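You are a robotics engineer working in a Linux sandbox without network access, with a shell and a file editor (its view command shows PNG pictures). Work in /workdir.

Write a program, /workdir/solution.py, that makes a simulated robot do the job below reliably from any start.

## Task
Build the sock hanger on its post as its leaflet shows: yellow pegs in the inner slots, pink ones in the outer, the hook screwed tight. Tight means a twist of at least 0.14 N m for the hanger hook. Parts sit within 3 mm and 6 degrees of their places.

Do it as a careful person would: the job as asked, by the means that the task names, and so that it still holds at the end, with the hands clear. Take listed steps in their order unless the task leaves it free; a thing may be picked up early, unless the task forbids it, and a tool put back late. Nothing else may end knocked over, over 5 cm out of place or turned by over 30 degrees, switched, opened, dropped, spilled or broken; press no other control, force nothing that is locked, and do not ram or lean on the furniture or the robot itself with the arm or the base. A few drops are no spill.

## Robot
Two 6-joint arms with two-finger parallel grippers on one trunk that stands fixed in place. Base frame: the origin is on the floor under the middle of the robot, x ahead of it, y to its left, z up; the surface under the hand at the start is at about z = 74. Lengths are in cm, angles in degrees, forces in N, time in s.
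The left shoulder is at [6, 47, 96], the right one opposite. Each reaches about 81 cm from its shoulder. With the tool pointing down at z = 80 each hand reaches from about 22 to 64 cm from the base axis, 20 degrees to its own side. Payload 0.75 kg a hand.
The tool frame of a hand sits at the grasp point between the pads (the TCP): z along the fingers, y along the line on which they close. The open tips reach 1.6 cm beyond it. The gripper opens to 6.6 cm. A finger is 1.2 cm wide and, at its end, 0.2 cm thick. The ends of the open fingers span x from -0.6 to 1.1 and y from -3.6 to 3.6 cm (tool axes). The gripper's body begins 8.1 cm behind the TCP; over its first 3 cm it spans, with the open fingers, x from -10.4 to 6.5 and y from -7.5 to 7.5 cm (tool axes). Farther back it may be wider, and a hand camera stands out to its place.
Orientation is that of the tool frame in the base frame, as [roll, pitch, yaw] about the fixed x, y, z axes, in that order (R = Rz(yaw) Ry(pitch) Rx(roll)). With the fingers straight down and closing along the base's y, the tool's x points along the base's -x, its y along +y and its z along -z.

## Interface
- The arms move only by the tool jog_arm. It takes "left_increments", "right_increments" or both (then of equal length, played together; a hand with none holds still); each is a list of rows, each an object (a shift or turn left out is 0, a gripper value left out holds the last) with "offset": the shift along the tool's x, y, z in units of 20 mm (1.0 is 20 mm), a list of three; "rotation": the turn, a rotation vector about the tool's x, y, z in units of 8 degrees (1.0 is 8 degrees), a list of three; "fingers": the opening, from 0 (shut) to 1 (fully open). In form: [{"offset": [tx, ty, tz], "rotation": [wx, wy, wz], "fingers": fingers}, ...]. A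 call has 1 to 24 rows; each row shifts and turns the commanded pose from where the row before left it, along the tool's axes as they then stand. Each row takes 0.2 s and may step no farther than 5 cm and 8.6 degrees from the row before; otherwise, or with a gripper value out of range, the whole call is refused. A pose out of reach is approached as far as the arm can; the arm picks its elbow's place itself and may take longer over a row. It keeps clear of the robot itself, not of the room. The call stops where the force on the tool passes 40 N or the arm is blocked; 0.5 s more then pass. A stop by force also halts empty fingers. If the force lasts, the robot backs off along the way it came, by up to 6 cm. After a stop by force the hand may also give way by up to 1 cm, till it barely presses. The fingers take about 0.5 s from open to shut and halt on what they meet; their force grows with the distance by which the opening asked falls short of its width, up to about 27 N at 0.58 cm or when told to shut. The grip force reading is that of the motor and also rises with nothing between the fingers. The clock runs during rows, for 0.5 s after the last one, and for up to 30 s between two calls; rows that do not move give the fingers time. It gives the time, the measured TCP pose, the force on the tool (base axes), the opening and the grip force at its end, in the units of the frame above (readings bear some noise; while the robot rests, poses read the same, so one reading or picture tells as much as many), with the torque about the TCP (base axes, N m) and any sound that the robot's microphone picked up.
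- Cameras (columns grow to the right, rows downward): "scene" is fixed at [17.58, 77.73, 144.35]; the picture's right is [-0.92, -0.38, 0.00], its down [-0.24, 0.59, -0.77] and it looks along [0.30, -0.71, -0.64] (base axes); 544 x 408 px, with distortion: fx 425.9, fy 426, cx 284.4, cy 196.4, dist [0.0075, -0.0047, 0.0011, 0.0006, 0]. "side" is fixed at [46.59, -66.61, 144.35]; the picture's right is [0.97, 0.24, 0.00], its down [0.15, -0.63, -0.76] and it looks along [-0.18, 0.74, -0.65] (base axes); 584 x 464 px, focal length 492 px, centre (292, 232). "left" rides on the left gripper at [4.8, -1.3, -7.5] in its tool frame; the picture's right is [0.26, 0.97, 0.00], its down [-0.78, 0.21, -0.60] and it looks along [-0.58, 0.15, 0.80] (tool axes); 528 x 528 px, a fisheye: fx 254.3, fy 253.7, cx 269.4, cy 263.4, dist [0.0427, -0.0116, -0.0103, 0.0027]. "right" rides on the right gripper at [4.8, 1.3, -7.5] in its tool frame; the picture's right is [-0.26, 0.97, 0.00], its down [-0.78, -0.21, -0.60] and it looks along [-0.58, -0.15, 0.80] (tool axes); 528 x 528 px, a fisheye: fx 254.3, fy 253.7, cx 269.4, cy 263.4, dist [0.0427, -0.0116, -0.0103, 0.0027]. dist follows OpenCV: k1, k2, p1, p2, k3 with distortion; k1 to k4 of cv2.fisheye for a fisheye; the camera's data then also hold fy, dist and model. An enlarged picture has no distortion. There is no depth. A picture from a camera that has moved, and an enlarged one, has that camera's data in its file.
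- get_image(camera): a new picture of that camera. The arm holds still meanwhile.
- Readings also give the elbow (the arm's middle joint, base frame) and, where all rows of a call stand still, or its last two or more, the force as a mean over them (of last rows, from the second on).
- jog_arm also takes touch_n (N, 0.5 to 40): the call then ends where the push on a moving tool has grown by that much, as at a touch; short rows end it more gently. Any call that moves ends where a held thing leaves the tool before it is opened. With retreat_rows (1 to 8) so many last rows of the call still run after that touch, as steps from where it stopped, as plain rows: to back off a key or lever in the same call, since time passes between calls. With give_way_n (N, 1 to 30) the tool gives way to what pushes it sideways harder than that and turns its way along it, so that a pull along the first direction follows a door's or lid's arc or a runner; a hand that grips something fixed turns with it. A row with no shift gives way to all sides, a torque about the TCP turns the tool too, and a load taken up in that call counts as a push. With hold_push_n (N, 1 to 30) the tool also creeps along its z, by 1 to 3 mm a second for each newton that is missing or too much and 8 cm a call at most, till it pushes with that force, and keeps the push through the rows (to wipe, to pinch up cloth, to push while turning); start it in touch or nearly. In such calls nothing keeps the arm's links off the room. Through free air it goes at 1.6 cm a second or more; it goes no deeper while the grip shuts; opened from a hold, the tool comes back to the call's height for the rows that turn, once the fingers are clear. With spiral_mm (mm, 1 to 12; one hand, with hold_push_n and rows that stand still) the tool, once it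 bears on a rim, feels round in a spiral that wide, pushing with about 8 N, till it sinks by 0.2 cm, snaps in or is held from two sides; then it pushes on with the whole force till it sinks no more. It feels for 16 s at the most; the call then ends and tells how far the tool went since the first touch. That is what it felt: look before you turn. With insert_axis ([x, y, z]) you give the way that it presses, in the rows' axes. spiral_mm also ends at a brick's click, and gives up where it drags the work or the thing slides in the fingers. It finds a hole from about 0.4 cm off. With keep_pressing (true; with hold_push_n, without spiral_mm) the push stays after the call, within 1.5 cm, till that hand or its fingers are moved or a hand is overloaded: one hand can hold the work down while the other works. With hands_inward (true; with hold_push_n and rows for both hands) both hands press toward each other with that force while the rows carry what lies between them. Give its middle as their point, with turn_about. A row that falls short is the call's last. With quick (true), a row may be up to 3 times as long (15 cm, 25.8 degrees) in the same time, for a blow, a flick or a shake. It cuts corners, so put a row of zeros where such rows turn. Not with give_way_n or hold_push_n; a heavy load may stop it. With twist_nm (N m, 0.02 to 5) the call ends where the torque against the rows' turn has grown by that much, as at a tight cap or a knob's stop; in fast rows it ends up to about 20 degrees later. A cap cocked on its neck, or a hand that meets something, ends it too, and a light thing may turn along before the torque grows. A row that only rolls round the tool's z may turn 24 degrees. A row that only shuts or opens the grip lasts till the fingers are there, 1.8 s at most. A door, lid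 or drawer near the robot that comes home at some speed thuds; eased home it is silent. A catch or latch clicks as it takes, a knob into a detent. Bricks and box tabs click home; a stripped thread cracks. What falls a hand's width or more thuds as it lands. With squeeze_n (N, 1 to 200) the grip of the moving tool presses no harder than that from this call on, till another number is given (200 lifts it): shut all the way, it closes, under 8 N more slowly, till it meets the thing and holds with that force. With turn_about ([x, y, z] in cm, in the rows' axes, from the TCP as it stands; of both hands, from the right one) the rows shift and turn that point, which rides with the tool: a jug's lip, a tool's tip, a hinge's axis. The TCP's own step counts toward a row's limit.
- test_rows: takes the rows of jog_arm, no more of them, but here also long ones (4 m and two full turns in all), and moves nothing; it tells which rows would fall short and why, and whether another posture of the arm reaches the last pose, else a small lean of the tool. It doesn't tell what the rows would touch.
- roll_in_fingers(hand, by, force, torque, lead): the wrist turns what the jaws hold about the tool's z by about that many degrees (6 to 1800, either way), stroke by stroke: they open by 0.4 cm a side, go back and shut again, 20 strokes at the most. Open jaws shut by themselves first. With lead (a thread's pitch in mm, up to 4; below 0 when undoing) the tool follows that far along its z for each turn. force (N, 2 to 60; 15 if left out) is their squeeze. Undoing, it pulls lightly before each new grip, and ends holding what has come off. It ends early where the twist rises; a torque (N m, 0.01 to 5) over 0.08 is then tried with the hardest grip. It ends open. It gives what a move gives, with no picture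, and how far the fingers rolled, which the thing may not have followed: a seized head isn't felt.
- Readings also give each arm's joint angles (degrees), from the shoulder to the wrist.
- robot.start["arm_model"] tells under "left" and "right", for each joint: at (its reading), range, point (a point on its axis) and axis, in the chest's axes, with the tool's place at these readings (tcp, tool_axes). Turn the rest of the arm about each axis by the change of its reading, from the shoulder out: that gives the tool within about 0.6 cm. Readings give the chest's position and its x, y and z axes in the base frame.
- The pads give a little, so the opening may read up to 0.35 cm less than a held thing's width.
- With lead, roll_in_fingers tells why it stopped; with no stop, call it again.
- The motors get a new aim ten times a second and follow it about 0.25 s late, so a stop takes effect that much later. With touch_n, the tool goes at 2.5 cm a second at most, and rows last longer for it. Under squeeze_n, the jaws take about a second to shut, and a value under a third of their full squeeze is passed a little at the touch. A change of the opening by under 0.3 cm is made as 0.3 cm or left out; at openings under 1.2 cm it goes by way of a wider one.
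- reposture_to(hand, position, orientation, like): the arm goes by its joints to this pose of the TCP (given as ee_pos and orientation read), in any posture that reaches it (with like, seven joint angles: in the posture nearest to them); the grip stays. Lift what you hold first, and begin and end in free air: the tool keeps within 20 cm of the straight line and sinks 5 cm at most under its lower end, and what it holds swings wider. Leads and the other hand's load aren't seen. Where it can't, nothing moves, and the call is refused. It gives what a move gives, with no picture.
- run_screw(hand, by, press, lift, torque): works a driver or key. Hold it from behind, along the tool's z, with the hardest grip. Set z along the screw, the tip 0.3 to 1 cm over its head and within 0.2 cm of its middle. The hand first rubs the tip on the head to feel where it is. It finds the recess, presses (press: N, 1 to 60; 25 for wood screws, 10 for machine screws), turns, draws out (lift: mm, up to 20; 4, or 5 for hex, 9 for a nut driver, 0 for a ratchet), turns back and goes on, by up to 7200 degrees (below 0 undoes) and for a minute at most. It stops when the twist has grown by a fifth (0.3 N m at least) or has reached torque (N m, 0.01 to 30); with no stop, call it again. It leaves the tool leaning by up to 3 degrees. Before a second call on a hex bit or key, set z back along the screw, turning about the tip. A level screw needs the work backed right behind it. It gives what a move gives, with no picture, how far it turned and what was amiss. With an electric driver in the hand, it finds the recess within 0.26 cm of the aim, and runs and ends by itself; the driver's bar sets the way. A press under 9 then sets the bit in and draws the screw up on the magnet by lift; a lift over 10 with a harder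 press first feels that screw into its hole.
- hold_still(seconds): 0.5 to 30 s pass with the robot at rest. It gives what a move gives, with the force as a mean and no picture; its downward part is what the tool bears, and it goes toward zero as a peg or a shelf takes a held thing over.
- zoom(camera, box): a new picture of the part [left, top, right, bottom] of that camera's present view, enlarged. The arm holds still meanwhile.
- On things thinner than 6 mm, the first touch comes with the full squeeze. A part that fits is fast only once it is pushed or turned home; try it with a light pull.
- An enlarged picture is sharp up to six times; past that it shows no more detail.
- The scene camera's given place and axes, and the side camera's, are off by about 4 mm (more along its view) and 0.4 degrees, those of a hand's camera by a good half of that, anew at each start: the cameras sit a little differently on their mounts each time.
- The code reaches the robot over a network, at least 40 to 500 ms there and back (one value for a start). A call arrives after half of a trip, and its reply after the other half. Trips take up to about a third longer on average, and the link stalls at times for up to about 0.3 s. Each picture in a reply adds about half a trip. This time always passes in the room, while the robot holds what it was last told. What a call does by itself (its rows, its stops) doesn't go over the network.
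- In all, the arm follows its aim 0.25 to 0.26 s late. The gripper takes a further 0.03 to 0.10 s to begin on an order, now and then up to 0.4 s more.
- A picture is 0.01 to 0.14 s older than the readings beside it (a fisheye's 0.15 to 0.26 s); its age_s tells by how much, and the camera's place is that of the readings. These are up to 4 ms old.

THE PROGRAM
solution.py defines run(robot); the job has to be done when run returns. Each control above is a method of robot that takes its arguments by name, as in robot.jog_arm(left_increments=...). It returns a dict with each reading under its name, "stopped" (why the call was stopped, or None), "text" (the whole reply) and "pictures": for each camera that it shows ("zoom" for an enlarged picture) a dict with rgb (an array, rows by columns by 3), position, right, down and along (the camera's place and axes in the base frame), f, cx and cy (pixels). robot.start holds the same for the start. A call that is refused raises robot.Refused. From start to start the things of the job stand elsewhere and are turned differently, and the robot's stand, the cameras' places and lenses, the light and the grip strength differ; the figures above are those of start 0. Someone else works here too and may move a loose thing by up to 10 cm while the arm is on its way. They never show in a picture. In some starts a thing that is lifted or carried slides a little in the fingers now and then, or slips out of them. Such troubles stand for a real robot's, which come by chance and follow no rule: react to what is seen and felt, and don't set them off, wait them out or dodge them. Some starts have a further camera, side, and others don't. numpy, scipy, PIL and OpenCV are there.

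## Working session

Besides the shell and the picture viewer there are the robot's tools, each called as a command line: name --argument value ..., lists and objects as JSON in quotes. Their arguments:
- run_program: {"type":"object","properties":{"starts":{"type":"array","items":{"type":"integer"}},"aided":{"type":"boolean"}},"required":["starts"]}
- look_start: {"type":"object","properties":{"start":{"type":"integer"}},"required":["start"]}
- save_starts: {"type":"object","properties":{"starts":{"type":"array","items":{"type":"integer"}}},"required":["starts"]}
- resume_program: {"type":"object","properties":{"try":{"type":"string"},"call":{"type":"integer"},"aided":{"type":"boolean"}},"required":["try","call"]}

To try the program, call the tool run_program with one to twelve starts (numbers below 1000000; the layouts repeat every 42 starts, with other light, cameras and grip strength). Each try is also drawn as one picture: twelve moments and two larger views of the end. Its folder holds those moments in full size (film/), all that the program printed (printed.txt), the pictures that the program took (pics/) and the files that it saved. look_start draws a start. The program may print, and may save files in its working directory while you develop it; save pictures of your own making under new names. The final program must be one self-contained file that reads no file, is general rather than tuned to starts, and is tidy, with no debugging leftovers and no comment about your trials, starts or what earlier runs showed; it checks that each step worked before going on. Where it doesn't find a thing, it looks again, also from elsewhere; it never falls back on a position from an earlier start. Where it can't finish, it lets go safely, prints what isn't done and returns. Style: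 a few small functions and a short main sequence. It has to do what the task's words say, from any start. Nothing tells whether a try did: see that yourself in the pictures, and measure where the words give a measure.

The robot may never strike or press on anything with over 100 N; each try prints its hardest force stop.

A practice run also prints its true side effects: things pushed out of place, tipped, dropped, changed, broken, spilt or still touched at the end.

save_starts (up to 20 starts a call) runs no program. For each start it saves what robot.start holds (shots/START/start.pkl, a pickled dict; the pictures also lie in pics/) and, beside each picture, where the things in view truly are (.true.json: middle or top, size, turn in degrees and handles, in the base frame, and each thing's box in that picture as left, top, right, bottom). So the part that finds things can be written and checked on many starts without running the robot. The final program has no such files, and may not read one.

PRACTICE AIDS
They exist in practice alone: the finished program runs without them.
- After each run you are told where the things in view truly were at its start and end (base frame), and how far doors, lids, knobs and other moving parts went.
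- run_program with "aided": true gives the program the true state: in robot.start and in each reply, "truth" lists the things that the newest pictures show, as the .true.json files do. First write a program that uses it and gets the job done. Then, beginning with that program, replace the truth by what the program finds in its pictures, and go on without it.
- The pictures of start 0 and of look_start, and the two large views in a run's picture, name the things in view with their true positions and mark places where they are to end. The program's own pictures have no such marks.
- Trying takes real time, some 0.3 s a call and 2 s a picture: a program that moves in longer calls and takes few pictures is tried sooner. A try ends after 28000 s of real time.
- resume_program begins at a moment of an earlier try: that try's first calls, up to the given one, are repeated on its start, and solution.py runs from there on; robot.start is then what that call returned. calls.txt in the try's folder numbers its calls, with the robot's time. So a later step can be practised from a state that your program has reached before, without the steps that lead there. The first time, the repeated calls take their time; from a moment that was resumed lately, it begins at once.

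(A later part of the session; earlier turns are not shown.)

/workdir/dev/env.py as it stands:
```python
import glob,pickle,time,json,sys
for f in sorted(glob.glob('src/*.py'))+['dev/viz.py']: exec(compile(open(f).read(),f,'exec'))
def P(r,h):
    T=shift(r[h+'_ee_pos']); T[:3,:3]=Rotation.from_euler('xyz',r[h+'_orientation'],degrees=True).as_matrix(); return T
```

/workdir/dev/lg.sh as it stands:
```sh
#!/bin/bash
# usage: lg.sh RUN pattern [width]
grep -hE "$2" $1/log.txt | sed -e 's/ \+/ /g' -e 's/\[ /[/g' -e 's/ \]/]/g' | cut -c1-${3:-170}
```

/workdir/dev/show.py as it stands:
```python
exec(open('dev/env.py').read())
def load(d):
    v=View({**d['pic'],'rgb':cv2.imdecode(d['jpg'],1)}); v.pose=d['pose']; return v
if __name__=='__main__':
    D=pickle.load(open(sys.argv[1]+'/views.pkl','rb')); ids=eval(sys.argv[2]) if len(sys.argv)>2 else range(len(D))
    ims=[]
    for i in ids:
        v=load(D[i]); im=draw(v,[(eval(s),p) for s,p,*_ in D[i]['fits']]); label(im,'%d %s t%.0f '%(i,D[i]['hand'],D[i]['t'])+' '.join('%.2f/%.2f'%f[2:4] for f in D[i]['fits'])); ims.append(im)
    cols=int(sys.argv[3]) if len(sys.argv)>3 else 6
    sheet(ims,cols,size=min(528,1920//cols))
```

```bash
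cd /workdir && cat > dev/seg.sh <<'E'
#!/bin/bash
# usage: seg.sh RUN t0 t1 [exclude] [width]
awk -v a=$2 -v b=$3 '$1+0>=a && $1+0<=b' $1/log.txt | grep -vE "${4:-XXXX}" | sed -e 's/ \+/ /g' -e 's/\[ /[/g' -e 's/ \]/]/g' -e 's/ lag \[[^]]*\]//' | cut -c1-${5:-170}
E
chmod +x dev/seg.sh; dev/seg.sh runs/032_start1 333 379; python dev/show.py runs/032_start1 "range(72,82)" 5
```

```text
 334.9 l 26 q [6. 13. 105. 7. 73. -70.] p [40.91 53.21 90.29] err [0.02 -0.02 -0.21] F [4.2, 0.6, 0.0] [-0.03, 0.1, 0.01] w 3.79 
 336.4 l 5 q [8. 25. 103. 8. 63. -70.] p [43.25 54.8 82.55] err [-0. -0.32 -0.33] F [-4.1, -0.3, 1.1] [-0.02, 0.12, 0.06] w 3.79 
 336.4 LOOK 73 left call 192
 336.4 locate ARM n 15 m 0.66 s 0.73 mid [39.76 50.19 73.91] moved [-0.33 -0.16 -1.55] [-0.5 5.6 0.4] 
 338.9 l 8 q [8. 34. 101. 9. 61. -71.] p [42.54 55.09 77.44] err [-0.02 -0.33 -0.19] F [-4.3, -0.2, 0.6] [0.03, 0.01, 0.01] w 3.79 
 340.1 l 3 q [8. 34. 101. 9. 62. -70.] p [42.7 55.32 77.5] err [0.14 -0.1 -0.13] F [-2.5, -0.8, 1.1] [0.0, -0.14, 0.04] w 3.79 
 341.2 l 3 q [9. 34. 101. 9. 62. -71.] p [42.72 55.4 77.5] err [0.16 -0.02 -0.13] F [0.5, 0.0, 1.5] [-0.06, 0.11, 0.0] w 3.79 
 342.4 l 3 q [9. 34. 101. 10. 62. -71.] p [42.66 55.51 77.52] err [0.1 0.09 -0.11] F [0.3, 0.5, -0.3] [-0.01, -0.11, 0.03] w 3.79 
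 342.4 LOOK 74 left call 197
 342.4 locate ARM n 15 m 0.70 s 0.76 mid [40.28 50.01 74.4] moved [0.53 -0.18 0.48] [-5.7 -15.6 0.3] 
 344.3 l 5 q [13. 26. 115. 1. 41. -62.] p [41.73 55.46 76.85] err [-0.25 -0.18 0.16] F [3.4, 1.0, -1.4] [0.0, 0.09, -0.05] w 3.79 
 345.4 l 3 q [13. 26. 115. 0. 40. -61.] p [41.84 55.6 76.84] err [-0.15 -0.04 0.15] F [2.2, 0.4, -1.7] [0.0, 0.1, 0.0] w 3.79 
 346.6 l 3 q [13. 26. 115. 1. 40. -61.] p [41.84 55.75 76.87] err [-0.14 0.11 0.18] F [-1.8, -0.6, -1.2] [-0.06, 0.08, 0.02] w 3.79 
 347.7 l 3 q [13. 26. 115. 1. 40. -61.] p [41.98 55.73 76.92] err [-0. 0.09 0.22] F [-2.6, 0.0, 1.4] [-0.05, 0.1, 0.03] w 3.79 
 348.7 l 1 q [13. 26. 115. 1. 40. -62.] p [42.02 55.73 76.93] err [0.04 0.09 0.23] F [-2.6, -1.5, 1.2] [-0.11, -0.06, -0.03] w 2.09 
 350.6 l 7 q [13. 22. 113. 2. 47. -62.] p [42.14 55.82 80.47] err [0.16 0.18 -0.22] F [-0.2, -0.2, -2.9] [0.04, -0.1, 0.01] w 2.09 
 350.6 LOOK 75 left call 204
 350.6 locate ARM n 15 m 0.77 s 0.61 mid [40.44 50.04 78.09] moved [-0.01 -0.15 -0.08] [-0.3 0.7 0.4] 
 350.6 STEP pick_up None cpu 1.0
 350.6 STEP choose ARM [40.4 50.1 78.1] | l tip[2.5 0. 0.3] z[-0. 0. -1.] x[1. -0. -0.] w2.2 | cost 2.6 seat [39.7 16.6 84.2] entry [1. 1. 0.] cpu 0.2
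 352.9 l 4 q [10. 14. 106. 0. 61. -65.] p [43.86 53.72 88.17] err [-0. 0.09 -0.22] F [0.2, 0.0, -2.9] [0.07, -0.12, 0.0] w 2.09 
 357.3 l 19 q [-52. 15. 84. 13. 75. -11.] p [36.95 13.94 99.12] err [0.07 0.11 -0.07] F [-2.5, 2.9, -1.1] [-0.11, -0.05, -0.02] w 2.09 
 359.0 l 6 q [-49. 26. 81. 15. 65. -9.] p [42.65 12.04 92.27] err [0.18 -0.09 0.16] F [-3.7, 3.4, -0.6] [-0.03, -0.01, 0.03] w 2.09 
 359.0 LOOK 76 left call 208
 359.0 locate ARM n 15 m 0.71 s 0.63 mid [39.23 16.4 89.03] moved [0. 0. 0.04] [0. -0.5 -0.4] 
 359.0 locate HUB n 15 m 0.78 s 0.20 mid [45.63 10.57 84.98] moved [0.16 -0.24 0.21] [0.2 0.7 0.1] 
 359.0 FIT past [0.37 0.23] h 3.44 rot [-14.2 10.4 -0.1] F [-3.7, 3.4, -0.6] goal [45.63 10.57 84.88] [0.3 -0.6 0.1]
 361.6 l 7 q [-48. 30. 79. 15. 63. -8.] p [43.84 11.84 89.59] err [0.19 -0.1 0.07] F [-2.8, 4.1, 0.1] [0.04, 0.01, -0.01] w 2.09 
 362.7 l 3 q [-48. 31. 79. 13. 63. -8.] p [43.8 11.79 89.52] err [0.14 -0.15 0.] F [-1.4, 2.2, -0.1] [0.02, -0.04, -0.02] w 2.09 
 362.7 LOOK 77 left call 211
 362.7 locate ARM n 15 m 0.72 s 0.63 mid [40.25 16.11 86.39] moved [0.02 -0.01 0.] [-0.2 -0.4 -0.1] 
 362.7 locate HUB n 15 m 0.75 s 0.18 mid [45.6 10.6 84.99] moved [0.13 -0.21 0.21] [0.3 1.2 0.] 
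 362.7 FIT past [-0.62 -0.32] h 0.70 rot [-13.3 10. 0.2] F [-1.4, 2.2, -0.1] goal [45.6 10.6 84.89] [0.6 -1.1 0.]
 364.6 l 4 q [-47. 31. 79. 13. 63. -8.] p [43.87 11.66 88.85] err [0.21 -0.31 0.48] F [0.7, -1.1, 1.0] [0.14, 0.03, 0.02] w 2.09 
 366.8 l 8 q [-48. 30. 81. 13. 62. -9.] p [42.69 12.14 88.3] err [0.09 0.16 -0.1] F [3.7, -4.2, -1.3] [0.11, 0.06, -0.01] w 2.09 
 366.8 LOOK 78 left call 214
 366.8 locate ARM n 15 m 0.73 s 0.61 mid [39.11 16.5 85.3] moved [0.08 0.03 0.02] [-0. -0.2 0.1] 
 366.8 locate HUB n 15 m 0.65 s 0.21 mid [45.67 10.63 84.94] moved [0.19 -0.19 0.17] [0.1 1. 0.] 
 366.8 FIT past [0.5 0.3] h -0.47 rot [-12.9 8.4 0.5] F [3.7, -4.2, -1.3] goal [45.66 10.63 84.84] [0.7 -0.8 0.]
 371.4 l 17 q [-42. 38. 68. -2. 75. 4.] p [43.87 12.21 87.28] err [-0.1 0.01 -0.07] F [-5.0, 3.2, -0.6] [-0.11, -0.11, 0.01] w 2.09 
 371.4 LOOK 79 left call 216
 371.4 locate ARM n 15 m 0.73 s 0.55 mid [39.56 16.42 85.09] moved [0.04 -0.01 -0.04] [0.1 -0.1 -0.1] 
 371.4 locate HUB n 15 m 0.70 s 0.26 mid [45.63 10.61 84.88] moved [0.16 -0.2 0.11] [1.3 1.5 -0.] 
 371.4 FIT past [0.26 0.25] h -1.41 rot [0.7 0.7 0.2] F [-5.0, 3.2, -0.6] goal [45.63 10.62 84.78] [0.2 -2. -0.]
 371.4 STEP enter True cpu 1.6
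 373.7 l 6 q [-42. 39. 68. -1. 75. 4.] p [44.35 12.26 86.75] err [0.15 0.1 0.68] F [-5.0, 4.3, 6.1] [-0.03, -0.06, 0.02] w 2.09 
 373.7 LOOK 80 left call 218
 373.7 locate ARM n 15 m 0.74 s 0.53 mid [40.09 16.53 84.55] moved [0.04 0.01 -0.01] [0.1 -0. 0.1] 
 373.7 locate HUB n 15 m 0.67 s 0.26 mid [45.59 10.91 84.84] moved [0.11 0.09 0.07] [-0.6 1. -0.] 
 373.7 FIT past [-0.24 -0.05] h -1.83 rot [-1.3 -1. 0.1] F [-5.0, 4.3, 6.1] goal [45.58 10.91 84.74] [1.1 -0.3 -0.]
 373.7 STEP push True cpu 0.5
 375.0 l 1 q [-42. 39. 67. -1. 75. 3.] p [44.45 12.33 86.75] err [0.1 0.07 0.] F [1.9, -3.7, -2.3] [-0.14, -0.09, 0.01] w 2.09 
 376.4 l 1 q [-42. 39. 67. -1. 75. 3.] p [44.44 12.33 86.76] err [0.09 0.07 0.01] F [-0.9, 0.4, -0.4] [0.0, 0.04, 0.02] w 3.79 
 378.6 l 8 q [-42. 37. 62. -1. 83. 3.] p [44.52 12.4 91.54] err [-0.07 0.13 -0.23] F [0.1, 1.1, -3.0] [-0.13, -0.06, -0.03] w 3.79 
 378.6 LOOK 81 left call 222
 378.6 locate HUB n 15 m 0.71 s 0.37 mid [45.63 10.65 84.85] moved [0.16 -0.16 0.08] [1.2 0.9 -0.] 
 378.6 STEP inspect None cpu 0.4
 378.6 STEP insert None cpu 3.4
 378.6 STEP truth []
 378.6 CHECKPOINT 222 arm
 378.6 STEP choose HOOK [30.7 -13. 77.7] | r tip[0.4 0. 9.5] z[0.9 0. -0.5] x[-0.5 0. -0.9] w0.8 | cost 1.0 seat [45.5 10.8 90.7] entry [1. 0. 0.] cpu 11.9
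```

View /workdir/a.png

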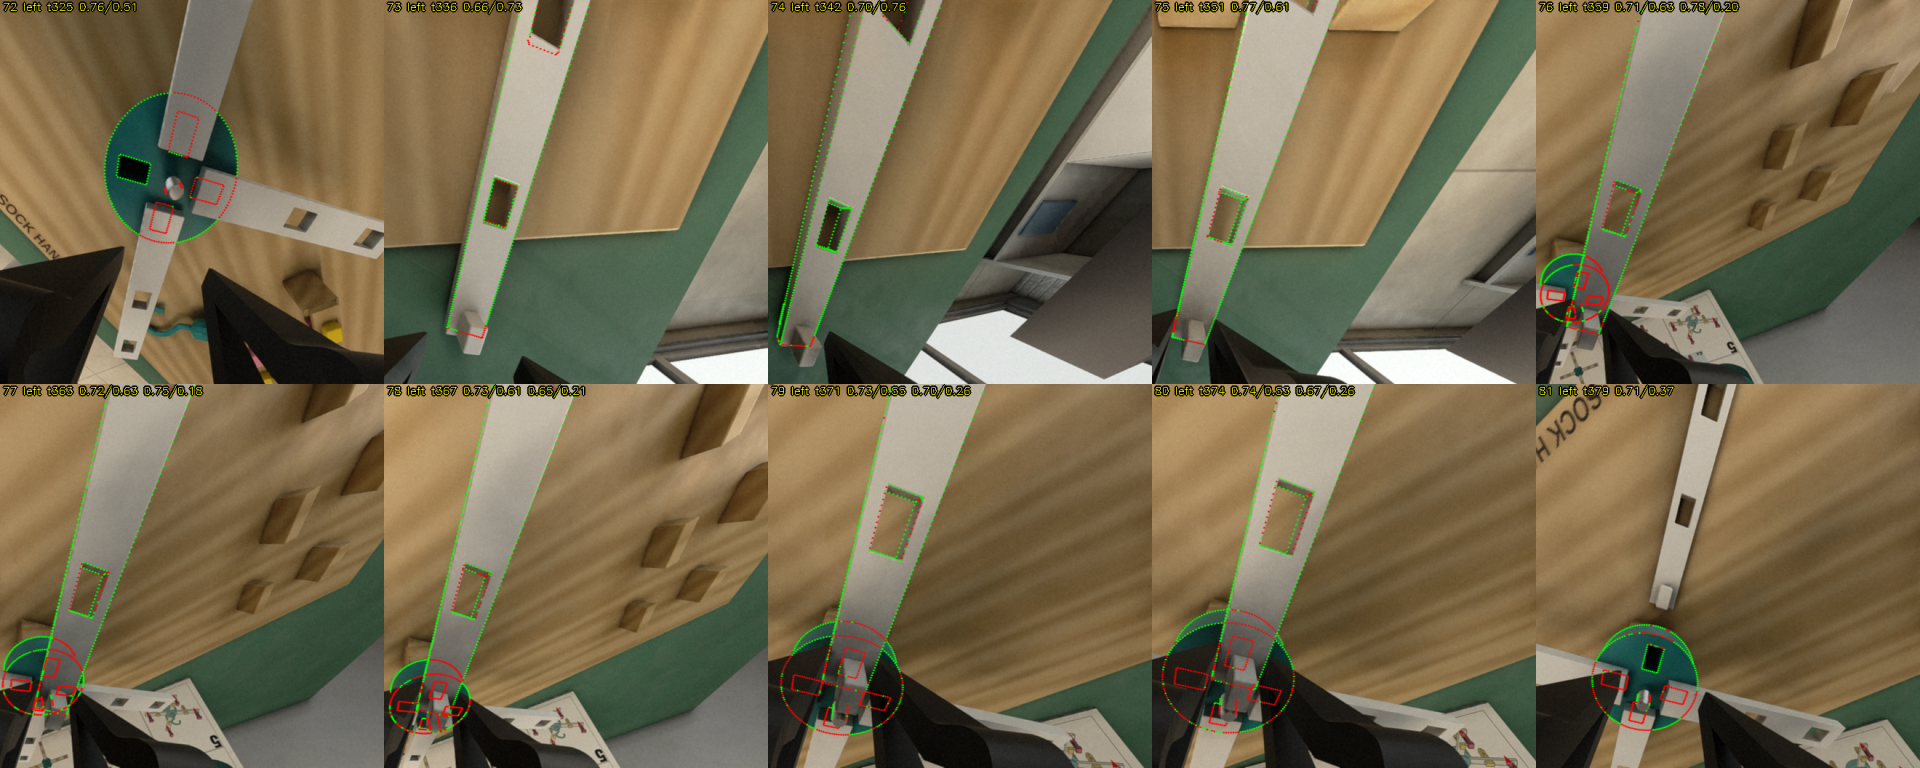

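```bash
cd /workdir && dev/lg.sh runs/032_start7 "STEP (choose|enter|insert T|push|insp)" 190 | head -40; dev/seg.sh runs/032_start7 225 262 "locate ARM|LOOK"
```

```text
 184.2 STEP choose ARM [48. 15.7 76.] | l tip[2.6 0. 0.3] z[-0.3 0. -1.] x[1. 0. -0.3] w2.2 | cost 2.9 seat [45.4 6.4 83.9] entry [1. -1. 0.] cpu 2.4
 208.3 STEP choose ARM [47.9 15.6 79.5] | l tip[2.6 -0.1 0.2] z[-0.2 -0. -1.] x[1. 0. -0.2] w2.2 | cost 3.2 seat [45.4 6.4 83.9] entry [1. -1. 0.] cpu 0.4
 224.7 STEP enter False cpu 1.6
 235.1 STEP enter False cpu 1.9
 247.2 STEP enter False cpu 1.9
 247.2 STEP insert TROUBLE a part doesn't go in
 249.3 STEP choose ARM [45.6 6.4 85.6] | l tip[2.7 -0.1 0.2] z[-0.2 -0. -1.] x[1. 0. -0.2] w2.2 | cost 5.3 seat [45.4 6.4 83.9] entry [1. -1. 0.] cpu 0.3
 262.7 STEP enter False cpu 1.5
 273.1 STEP enter False cpu 1.9
 283.4 STEP enter False cpu 1.9
 283.4 STEP insert TROUBLE a part doesn't go in
 285.5 STEP choose ARM [45.2 7.3 84.8] | l tip[2.7 -0.1 0.2] z[-0.2 -0. -1.] x[1. -0. -0.2] w2.2 | cost 7.5 seat [45.4 6.4 83.9] entry [1. -1. 0.] cpu 0.7
 305.8 STEP enter True cpu 2.4
 308.1 STEP push True cpu 0.5
 312.6 STEP inspect 0.0852430830302513 cpu 0.5
 312.6 STEP choose ARM [36.7 13.5 77.8] | r tip[10.1 -0.4 0.5] z[-0.7 -0.7 0.] x[0.7 -0.7 0.] w1.0 > l tip[2.6 0. 0.4] z[0.5 0. -0.9] x[-0.9 0. -0.5] w2.2 | cost 1.5 seat [56.8 -5.3 83.9] en
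 345.5 STEP choose ARM [37.2 15.5 78.5] | r tip[12.8 -0.4 0.5] z[-0.7 -0.7 0.] x[0.7 -0.7 0.] w1.0 > l tip[2.6 0. 0.4] z[0.5 0. -0.9] x[-0.9 0. -0.5] w2.2 | cost 1.5 seat [56.8 -5.3 83.9] en
 388.1 STEP choose ARM [40.8 23.3 76.4] | l tip[5.4 0. 0.7] z[0.3 0. 1.] x[-1. 0. 0.3] w2.2 > r tip[2.6 0. 0.4] z[0.5 0. -0.9] x[-0.9 0. -0.5] w2.2 | cost 1.8 seat [56.9 6.2 83.9] entry [-1.
 415.4 STEP choose ARM [40.8 23.3 80.5] | l tip[5.5 -0. 0.6] z[0.3 -0. 1.] x[-1. -0. 0.3] w2.2 > r tip[2.6 0. 0.4] z[0.5 0. -0.9] x[-0.9 0. -0.5] w2.2 | cost 1.8 seat [56.9 6.2 83.9] entry [
 453.0 STEP choose ARM [40.1 10.8 92.] | r tip[2.6 0. 0.5] z[0.5 0. -0.9] x[-0.9 0. -0.5] w2.2 | cost 1.8 seat [56.9 6.2 83.9] entry [-1. -1. 0.] cpu 0.3
 480.4 STEP enter True cpu 2.9
 482.9 STEP push True cpu 0.6
 487.4 STEP inspect 0.17305498425716515 cpu 0.5
 487.4 STEP choose ARM [61.8 23.8 76.7] | l tip[12.8 0. 0.1] z[-0.7 0. -0.7] x[-0.7 0. 0.7] w2.2 > r tip[2.6 0. 0.3] z[-0.3 0. -1.] x[1. 0. -0.3] w2.2 | cost 3.1 seat [45.2 -5.1 83.9] entry 
 512.2 STEP choose ARM [60.9 23.6 80.2] | l tip[12.9 -0. -0.1] z[-0.7 0. -0.7] x[-0.7 0. 0.7] w2.2 > r tip[2.6 0. 0.3] z[-0.3 0. -1.] x[1. 0. -0.3] w2.2 | cost 3.1 seat [45.2 -5.1 83.9] entr
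 545.6 STEP choose ARM [39.8 -9. 93.] | r tip[2.7 0. 0.3] z[-0.3 -0. -1.] x[1. -0. -0.3] w2.2 | cost 3.0 seat [45.2 -5.1 83.9] entry [1. -1. 0.] cpu 0.2
 571.0 STEP enter False cpu 2.7
 583.5 STEP enter False cpu 1.7
 594.7 STEP enter False cpu 1.8
 594.7 STEP insert TROUBLE a part doesn't go in
 597.0 STEP choose ARM [44.9 -5.1 85.7] | r tip[2.7 0. 0.3] z[-0.3 -0. -1.] x[1. -0. -0.3] w2.2 | cost 5.1 seat [45.2 -5.1 83.9] entry [1. -1. 0.] cpu 0.2
 613.4 STEP enter True cpu 1.8
 615.9 STEP push True cpu 0.6
 620.5 STEP inspect 0.5551113345061793 cpu 0.5
 620.5 STEP choose ARM [54.2 30. 77.1] | l tip[2.6 0. 0.4] z[0.5 0. -0.9] x[-0.9 0. -0.5] w2.2 | cost 1.8 seat [56.8 -5.3 83.9] entry [-1. -1. 0.] cpu 1.6
 645.2 STEP choose ARM [53.8 29.9 81.] | l tip[2.7 -0. 0.4] z[0.5 -0. -0.9] x[-0.9 0. -0.5] w2.2 | cost 1.7 seat [56.8 -5.3 83.9] entry [-1. -1. 0.] cpu 0.1
 675.3 STEP enter False cpu 9.4
 690.7 STEP enter False cpu 4.3
 701.6 STEP enter False cpu 4.2
 701.6 STEP insert TROUBLE a part doesn't go in
 226.9 l 5 q [-41. 41. 64. -18. 52. 12.] p [49.08 3.37 88.84] err [-0.08 0.05 0.] F [-5.1, 3.6, -0.9] [-0.12, -0.05, 0.04] w 2.22 
 226.9 locate HUB n 15 m 0.79 s 0.30 mid [51.15 0.45 84.51] moved [0.07 -0.1 -0.01] [-0. -0.2 0.1] 
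 226.9 FIT past [0.09 -0.36] h 0.60 rot [12.7 10.7 -0.6] F [-5.1, 3.6, -0.9] goal [51.15 0.45 84.41] [-0.1 0.1 0.1]
 228.6 l 3 q [-41. 43. 60. -17. 55. 10.] p [49.42 3.09 88.91] err [-0.07 0.09 -0.05] F [-4.9, 4.2, -0.1] [-0.1, -0.06, -0.01] w 2.22 
 228.6 locate HUB n 15 m 0.80 s 0.31 mid [51.16 0.46 84.51] moved [0.09 -0.09 -0.01] [0.1 -0.2 0.1] 
 228.6 FIT past [-0.23 -0.34] h 0.65 rot [12.9 9.1 0.] F [-4.9, 4.2, -0.1] goal [51.16 0.46 84.41] [-0.2 0.1 0.1]
 230.5 l 4 q [-41. 44. 60. -17. 54. 11.] p [49.57 2.91 88.25] err [0.06 -0.08 0.44] F [-1.0, 0.9, 5.0] [0.12, 0.06, -0.01] w 2.22 
 232.7 l 8 q [-40. 43. 63. -18. 53. 12.] p [49.33 3.63 88.13] err [-0.19 -0.43 0.32] F [5.1, -5.5, 2.7] [0.03, 0.02, -0.09] w 2.22 
 232.7 locate HUB n 15 m 0.79 s 0.32 mid [50.96 0.68 84.58] moved [-0.11 0.13 0.06] [-1.4 -1.7 -0.] 
 232.7 FIT past [-0.11 -0.07] h -0.05 rot [13.4 7.7 0.] F [5.1, -5.5, 2.7] goal [50.96 0.68 84.48] [-0.2 2.2 -0.]
 235.1 l 6 q [-40. 40. 68. -19. 49. 14.] p [49.03 4.23 88.07] err [0.07 -0.2 0.38] F [5.7, -5.0, 1.6] [0.02, 0.05, 0.0] w 2.22 
 235.1 locate HUB n 15 m 0.79 s 0.31 mid [50.94 0.67 84.57] moved [-0.13 0.13 0.05] [-1.4 -1.9 0.] 
 235.1 FIT past [0.4 0.17] h -0.05 rot [13.3 9.5 0.] F [5.7, -5.0, 1.6] goal [50.94 0.67 84.47] [-0.4 2.3 0.]
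 235.1 STEP enter False cpu 1.9
 237.2 l 5 q [-41. 41. 64. -18. 52. 12.] p [49.09 3.34 88.84] err [-0.07 0.02 -0.02] F [-4.3, 4.6, -0.8] [-0.12, -0.04, 0.01] w 2.22 
 237.2 locate HUB n 15 m 0.79 s 0.29 mid [51.16 0.46 84.51] moved [0.09 -0.08 -0.01] [-0. -0.2 0.1] 
 237.2 FIT past [0.07 -0.41] h 0.60 rot [12.9 10.5 -0.4] F [-4.3, 4.6, -0.8] goal [51.16 0.46 84.41] [-0.2 0.2 0.1]
 239.0 l 3 q [-41. 44. 59. -17. 56. 10.] p [49.51 3.07 88.97] err [0.02 0.06 0.01] F [-5.4, 4.3, -0.3] [-0.07, -0.05, 0.09] w 2.22 
 239.0 locate HUB n 15 m 0.79 s 0.32 mid [51.18 0.45 84.51] moved [0.1 -0.09 -0.01] [0. -0.2 0.1] 
 239.0 FIT past [-0.28 -0.29] h 0.71 rot [12.8 8.9 0.2] F [-5.4, 4.3, -0.3] goal [51.18 0.45 84.41] [-0.2 0.1 0.1]
 240.9 l 4 q [-41. 44. 60. -17. 54. 10.] p [49.65 2.85 88.19] err [0.12 -0.14 0.39] F [1.9, -0.5, 8.7] [0.15, 0.07, -0.02] w 2.22 
 243.1 l 8 q [-40. 43. 63. -18. 54. 12.] p [49.35 3.67 88.13] err [-0.19 -0.38 0.33] F [4.3, -4.4, 1.8] [0.07, 0.03, -0.03] w 2.22 
 243.1 locate HUB n 15 m 0.79 s 0.32 mid [50.97 0.67 84.57] moved [-0.1 0.13 0.05] [-1.4 -1.7 0.] 
 243.1 FIT past [-0.06 -0.03] h -0.04 rot [13.4 7.5 0.2] F [4.3, -4.4, 1.8] goal [50.98 0.67 84.48] [-0.3 2.2 0.]
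 247.2 l 15 q [-46. 49. 49. 1. 65. -0.] p [49.35 2.63 88.26] err [0.27 -0.37 1.37] F [-5.0, 6.0, 8.7] [-0.16, -0.08, 0.03] w 2.22 
 247.2 locate HUB n 15 m 0.79 s 0.31 mid [51.13 0.52 84.52] moved [0.06 -0.02 -0.] [-0.2 -0.7 0.] 
 247.2 FIT past [-0.2 0.13] h 0.04 rot [0. 3.1 0.] F [-5.0, 6.0, 8.7] goal [51.13 0.52 84.42] [-0.3 0.6 0.]
 247.2 STEP enter False cpu 1.9
 247.2 STEP insert TROUBLE a part doesn't go in
 248.6 l 1 q [-46. 49. 49. 1. 65. -0.] p [49.35 2.62 88.26] err [0.27 -0.38 1.37] F [-4.7, 5.8, 7.8] [-0.14, -0.06, 0.02] w 2.22 
 249.3 r 1 q [21. -19. 101. -1. 95. 1.] p [31.06 -37.86 110.58] err [-0.47 -0.15 -0.01] F [0.5, 1.3, 0.1] [-0.01, 0.0, 0.01] w 1.04 
 249.3 STEP recover None cpu 0.0
 249.3 STEP choose ARM [45.6 6.4 85.6] | l tip[2.7 -0.1 0.2] z[-0.2 -0. -1.] x[1. 0. -0.2] w2.2 | cost 5.3 seat [45.4 6.4 83.9] entry [1. -1. 0.] cpu 0.3
 251.8 l 7 q [-35. 38. 48. -17. 75. 10.] p [51.39 8.01 100.44] err [0.22 0.13 -0.41] F [2.3, -1.5, -1.8] [-0.03, -0.12, 0.01] w 2.22 
 253.7 l 7 q [-40. 41. 60. -17. 59. 10.] p [49.07 4.03 91.36] err [-0.21 -0.16 -0.21] F [-0.3, 1.1, 1.5] [-0.02, -0.01, 0.01] w 2.22 
 253.7 locate HUB n 15 m 0.81 s 0.37 mid [51.18 0.47 84.47] moved [0.1 -0.07 -0.05] [-0.1 -0.2 0.] 
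 253.7 FIT past [0.7 0.01] h 3.15 rot [13.3 9.2 0.] F [-0.3, 1.1, 1.5] goal [51.18 0.47 84.37] [-0.1 0.2 0.]
 256.3 l 7 q [-41. 44. 58. -17. 57. 10.] p [49.47 2.89 88.86] err [-0.07 -0.11 -0.06] F [-4.1, 3.3, 0.2] [0.01, 0.08, -0.01] w 2.22 
 256.3 locate HUB n 15 m 0.79 s 0.31 mid [51.16 0.44 84.5] moved [0.09 -0.11 -0.02] [0. -0.2 0.1] 
 256.3 FIT past [-0.39 -0.46] h 0.64 rot [13.4 9.5 -0.] F [-4.1, 3.3, 0.2] goal [51.16 0.44 84.4] [-0.2 0.1 0.1]
 258.2 l 4 q [-41. 45. 58. -17. 57. 10.] p [49.62 2.83 88.27] err [0.09 -0.12 0.49] F [-0.8, 0.9, 5.1] [0.1, 0.07, -0.04] w 2.22 
 260.4 l 8 q [-40. 44. 61. -18. 56. 12.] p [49.35 3.56 88.11] err [-0.19 -0.45 0.34] F [5.1, -5.8, 2.1] [0.0, 0.02, -0.01] w 2.22 
 260.4 locate HUB n 15 m 0.79 s 0.33 mid [50.98 0.69 84.57] moved [-0.1 0.15 0.04] [-1.5 -1.6 0.] 
 260.4 FIT past [-0.13 -0.12] h -0.04 rot [13.4 7.6 0.] F [5.1, -5.8, 2.1] goal [50.98 0.69 84.47] [-0.1 2.2 0.]
```

```bash
cd /workdir && grep -E "LOOK" runs/032_start7/log.txt | awk '($1>195 && $1<235)||($1>283 && $1<313)' | awk '{printf "%s:%s ",$1,$3}'; dev/seg.sh runs/032_start7 192 219 "LOOK" | cut -c1-150;  dev/seg.sh runs/032_start7 285 313 "LOOK|locate HUB"| cut -c1-150
```

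```text
196.7:57 202.4:58 208.3:59 214.0:60 217.9:61 222.3:62 224.7:63 226.9:64 228.6:65 232.7:66 283.4:83 289.1:84 292.9:85 296.9:86 299.1:87 301.0:88 305.8:89 308.1:90 312.6:91  192.7 r 11 q [21. -19. 101. -1. 95. 0.] p [31.32 -37.78 110.56] err [-0.21 -0.07 -0.04] F [2.9, 1.5, 1.5] [-0.01, -0.12, 0.02] w 1.04 
 193.6 l 1 q [-3. 31. 65. -1. 84. 2.] p [56.13 43.71 95.44] err [0.16 -0.13 -0.48] F [-1.1, 0.0, 0.4] [-0.05, 0.0, 0.02] w 3.85 
 196.7 l 12 q [-25. 40. 80. -39. 50. 43.] p [51.62 14.99 83.23] err [-0.2 -0.3 -0.19] F [0.8, -0.4, 1.7] [0.05, 0.07, -0.08] w 3.85 
 196.7 locate ARM n 15 m 0.72 s 0.82 mid [47.84 15.73 75.89] moved [-0.11 0.08 -0.07] [2.6 0.4 -0.4] 
 198.9 l 6 q [-28. 45. 75. -35. 49. 39.] p [51.8 12.91 80.34] err [-0.07 -0.35 0.07] F [-4.3, 2.3, 0.1] [0.0, 0.1, -0.06] w 3.85 
 200.1 l 3 q [-28. 45. 76. -35. 48. 39.] p [52. 12.96 80.31] err [0.13 -0.31 0.05] F [0.6, -0.6, 0.4] [0.02, 0.1, 0.0] w 3.85 
 201.3 l 3 q [-28. 45. 76. -35. 48. 40.] p [51.83 13.19 80.] err [-0.04 -0.08 -0.26] F [0.7, -1.3, 0.3] [0.0, 0.06, 0.02] w 3.85 
 202.4 l 3 q [-28. 45. 76. -35. 48. 40.] p [51.86 13.27 79.95] err [-0.01 0. -0.31] F [1.0, -0.5, -1.1] [-0.06, -0.13, 0.09] w 3.85 
 202.4 locate ARM n 15 m 0.71 s 0.66 mid [47.94 15.65 75.62] moved [0.1 -0.08 -0.27] [2.9 -4.3 0.9] 
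 204.2 l 4 q [-30. 45. 78. -30. 42. 36.] p [51.62 12.64 78.77] err [-0.21 0.29 -0.06] F [0.6, 0.1, 0.4] [-0.02, 0.1, -0.07] w 3.85 
 205.4 l 3 q [-30. 45. 78. -30. 41. 36.] p [51.84 12.5 78.74] err [0.01 0.15 -0.08] F [-0.2, 0.4, 1.4] [0.03, 0.12, -0.01] w 3.85 
 206.4 l 1 q [-30. 45. 78. -30. 41. 36.] p [51.81 12.47 78.73] err [-0.02 0.13 -0.1] F [-2.0, 1.3, 2.2] [-0.03, -0.15, 0.04] w 2.22 
 208.3 l 7 q [-30. 41. 77. -28. 46. 33.] p [51.7 12.36 82.64] err [-0.13 0.01 -0.19] F [-0.1, -0.1, -3.5] [-0.1, -0.06, 0.05] w 2.22 
 208.3 locate ARM n 15 m 0.71 s 0.58 mid [47.82 15.5 79.5] moved [0.02 -0.17 0.04] [-0.8 -0.7 -0.2] 
 208.3 STEP pick_up None cpu 1.2
 208.3 STEP choose ARM [47.9 15.6 79.5] | l tip[2.6 -0.1 0.2] z[-0.2 -0. -1.] x[1. 0. -0.2] w2.2 | cost 3.2 seat [45.4 6.4 83.9] entry [1. -1. 0.] cpu
 210.4 l 3 q [-26. 41. 71. -27. 53. 33.] p [54.73 14.97 85.86] err [-0.02 0.22 -0.42] F [0.7, 0.4, -2.2] [-0.06, -0.06, 0.05] w 2.22 
 212.4 l 7 q [-41. 32. 66. -16. 61. 7.] p [46.49 5.27 96.62] err [0.07 0.07 -0.22] F [1.1, -0.3, -2.8] [-0.12, -0.07, 0.0] w 2.22 
 214.0 l 5 q [-40. 40. 61. -17. 59. 10.] p [49.38 4.37 91.7] err [0.12 0.13 0.09] F [-4.6, 3.7, 0.7] [0.11, 0.03, -0.05] w 2.22 
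 214.0 locate ARM n 15 m 0.71 s 0.57 mid [45.35 7.39 88.64] moved [-0.02 -0.06 0.03] [-0. -0. 0.1] 
 214.0 locate HUB n 15 m 0.80 s 0.37 mid [51.13 0.46 84.5] moved [0.06 -0.08 -0.03] [-0.1 -0.1 0.1] 
 214.0 FIT past [0.69 0.51] h 3.48 rot [13.2 8.8 0.1] F [-4.6, 3.7, 0.7] goal [51.13 0.46 84.4] [-0.1 0.1 0.1]
 216.6 l 7 q [-41. 44. 59. -17. 56. 10.] p [49.62 3.11 88.97] err [0.14 0.09 0.04] F [-4.4, 3.4, -0.1] [0.08, 0.04, -0.02] w 2.22 
 217.9 l 3 q [-41. 44. 59. -17. 56. 10.] p [49.65 2.96 88.95] err [0.16 -0.06 0.03] F [-4.8, 4.5, -1.1] [-0.07, -0.09, 0.0] w 2.22 
 217.9 locate ARM n 15 m 0.72 s 0.57 mid [45.57 5.94 85.87] moved [-0.07 -0.08 0.05] [0.1 0.1 0.] 
 217.9 locate HUB n 15 m 0.80 s 0.36 mid [51.12 0.42 84.52] moved [0.04 -0.12 0.] [0.1 -0.2 0.1] 
 217.9 FIT past [-0.5 -0.25] h 0.68 rot [13.3 9.2 0.2] F [-4.8, 4.5, -1.1] goal [51.12 0.42 84.42] [-0.2 0.1 0.1]
 285.5 r 1 q [21. -19. 101. -1. 95. 0.] p [31.07 -37.89 110.64] err [-0.46 -0.18 0.04] F [0.5, 0.1, -0.2] [0.03, 0.04, 0.0] w 1.04 
 285.5 STEP recover None cpu 0.0
 285.5 STEP choose ARM [45.2 7.3 84.8] | l tip[2.7 -0.1 0.2] z[-0.2 -0. -1.] x[1. -0. -0.2] w2.2 | cost 7.5 seat [45.4 6.4 83.9] entry [1. -1. 0.] cpu
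 287.6 l 4 q [-41. 40. 52. -15. 68. 7.] p [48.82 3.79 95.45] err [-0. -0.06 -0.49] F [0.6, -1.2, -2.3] [-0.1, -0.08, 0.02] w 2.22 
 289.1 l 5 q [-40. 42. 57. -17. 62. 10.] p [49.29 3.95 91.58] err [-0.02 -0.19 -0.] F [0.8, -0.2, 1.8] [0.1, 0.05, -0.02] w 2.22 
 289.1 locate ARM n 15 m 0.71 s 0.58 mid [45.23 7.05 88.53] moved [-0.04 -0.04 0.01] [0.4 0.4 0.] 
 289.1 FIT past [0.53 0.14] h 3.36 rot [13.6 8.4 -0.2] F [0.8, -0.2, 1.8] goal [51.15 0.46 84.38] [-0.1 0.2 0.1]
 291.7 l 7 q [-41. 45. 57. -17. 58. 10.] p [49.42 2.92 88.7] err [-0.09 -0.06 -0.23] F [-3.8, 3.6, -0.1] [0.08, 0.07, -0.02] w 2.22 
 292.9 l 3 q [-41. 45. 57. -17. 58. 10.] p [49.52 2.77 88.74] err [0.01 -0.21 -0.18] F [0.3, -1.1, 1.5] [0.03, 0.07, -0.05] w 2.22 
 292.9 locate ARM n 15 m 0.73 s 0.58 mid [45.52 5.85 85.66] moved [-0.01 -0.05 0.06] [-0.2 -0.2 0.] 
 292.9 FIT past [-0.53 -0.51] h 0.50 rot [13.3 9.4 -0.2] F [0.3, -1.1, 1.5] goal [51.16 0.47 84.43] [-0.2 0.1 0.1]
 294.8 l 4 q [-41. 45. 57. -16. 57. 11.] p [49.5 2.79 88.09] err [-0.02 -0.18 0.29] F [-0.8, 1.4, 3.7] [0.03, 0.03, -0.01] w 2.18 
 296.9 l 8 q [-41. 44. 61. -17. 56. 12.] p [49.03 3.35 87.88] err [-0.5 -0.69 0.08] F [4.4, -5.0, -0.1] [0.0, 0.09, -0.03] w 2.18 
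 296.9 locate ARM n 15 m 0.71 s 0.59 mid [45.05 6.48 84.75] moved [-0.03 -0.04 -0.] [0.1 0.2 0.] 
 296.9 FIT past [0. -0.53] h -0.35 rot [12.1 7.2 -0.7] F [4.4, -5.0, -0.1] goal [51.04 0.71 84.48] [0.8 2. 0.1]
 299.1 l 5 q [-40. 43. 64. -20. 52. 15.] p [49.01 3.52 87.73] err [-0.65 -0.94 -0.01] F [6.3, -8.3, -1.4] [-0.01, 0.02, -0.04] w 2.18 
 299.1 locate ARM n 15 m 0.72 s 0.59 mid [45.05 6.54 84.46] moved [-0.04 -0.04 0.03] [-0.1 0. 0.] 
 299.1 FIT past [-0. -0.53] h -0.49 rot [13.4 8.8 -0.8] F [6.3, -8.3, -1.4] goal [51.04 0.74 84.51] [1. 2.4 0.]
 301.0 l 4 q [-40. 42. 65. -21. 52. 16.] p [49.14 3.78 87.74] err [-0.69 -0.92 0.01] F [5.9, -7.3, -1.0] [0.0, 0.08, -0.01] w 2.11 
 301.0 locate ARM n 15 m 0.75 s 0.56 mid [45.27 6.73 84.2] moved [0.01 -0.1 -0.21] [-0.7 -0.8 0.4] 
 301.0 FIT past [-0.02 -0.23] h -0.61 rot [13. 10.3 -0.9] F [5.9, -7.3, -1.0] goal [51.05 0.75 84.52] [1.1 2.3 0.]
 305.8 l 18 q [-45. 51. 46. -1. 69. 1.] p [49.04 2.69 87.39] err [-0.12 -0.36 0.29] F [-4.6, 4.7, -0.6] [-0.18, -0.1, -0.03] w 2.11 
 305.8 locate ARM n 15 m 0.76 s 0.57 mid [45.22 6.46 84.6] moved [-0.05 -0.04 -0.03] [0. -0.2 0.1] 
 305.8 FIT past [0.04 -0.1] h -1.07 rot [0.4 1.2 -0.2] F [-4.6, 4.7, -0.6] goal [51.07 0.67 84.53] [0.6 1.7 0.1]
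 305.8 STEP enter True cpu 2.4
 308.1 l 6 q [-46. 53. 43. -1. 70. 1.] p [49.16 2.45 86.47] err [-0.05 -0.16 0.61] F [-7.8, 6.6, 3.6] [-0.06, 0.08, 0.02] w 2.11 
 308.1 locate ARM n 15 m 0.73 s 0.50 mid [45.33 6.21 83.75] moved [-0.03 -0.1 -0.02] [-0.1 -0. -0.1] 
 308.1 FIT past [0.03 -0.08] h -1.95 rot [1.8 1.1 -0.3] F [-7.8, 6.6, 3.6] goal [51.09 0.43 84.43] [-1.1 1.1 0.1]
 308.1 STEP push True cpu 0.5
 309.4 l 1 q [-46. 53. 43. -1. 70. 1.] p [49.16 2.39 86.6] err [0.01 -0.06 0.13] F [1.0, -1.0, -4.4] [0.02, -0.04, 0.03] w 2.11 
 310.4 l 1 q [-46. 53. 43. -1. 71. 1.] p [49.17 2.24 86.93] err [0.02 -0.21 0.47] F [-0.4, 1.7, -1.3] [-0.07, -0.11, 0.01] w 3.81 
 312.6 l 8 q [-46. 49. 42. -1. 76. 2.] p [48.35 3. 91.52] err [-0.06 -0.15 -0.27] F [1.6, -1.1, -2.1] [-0.09, -0.11, 0.02] w 3.81 
 312.6 STEP inspect 0.0852430830302513 cpu 0.5
 312.6 STEP insert None cpu 3.9
 312.6 STEP truth [('hanger arm', [44.3, 6.9, 83.4], 6)]
 312.6 CHECKPOINT 197 arm
 312.6 STEP choose ARM [36.7 13.5 77.8] | r tip[10.1 -0.4 0.5] z[-0.7 -0.7 0.] x[0.7 -0.7 0.] w1.0 > l tip[2.6 0. 0.4] z[0.5 0. -0.9] x[-0.9 0. -0.5] 
```

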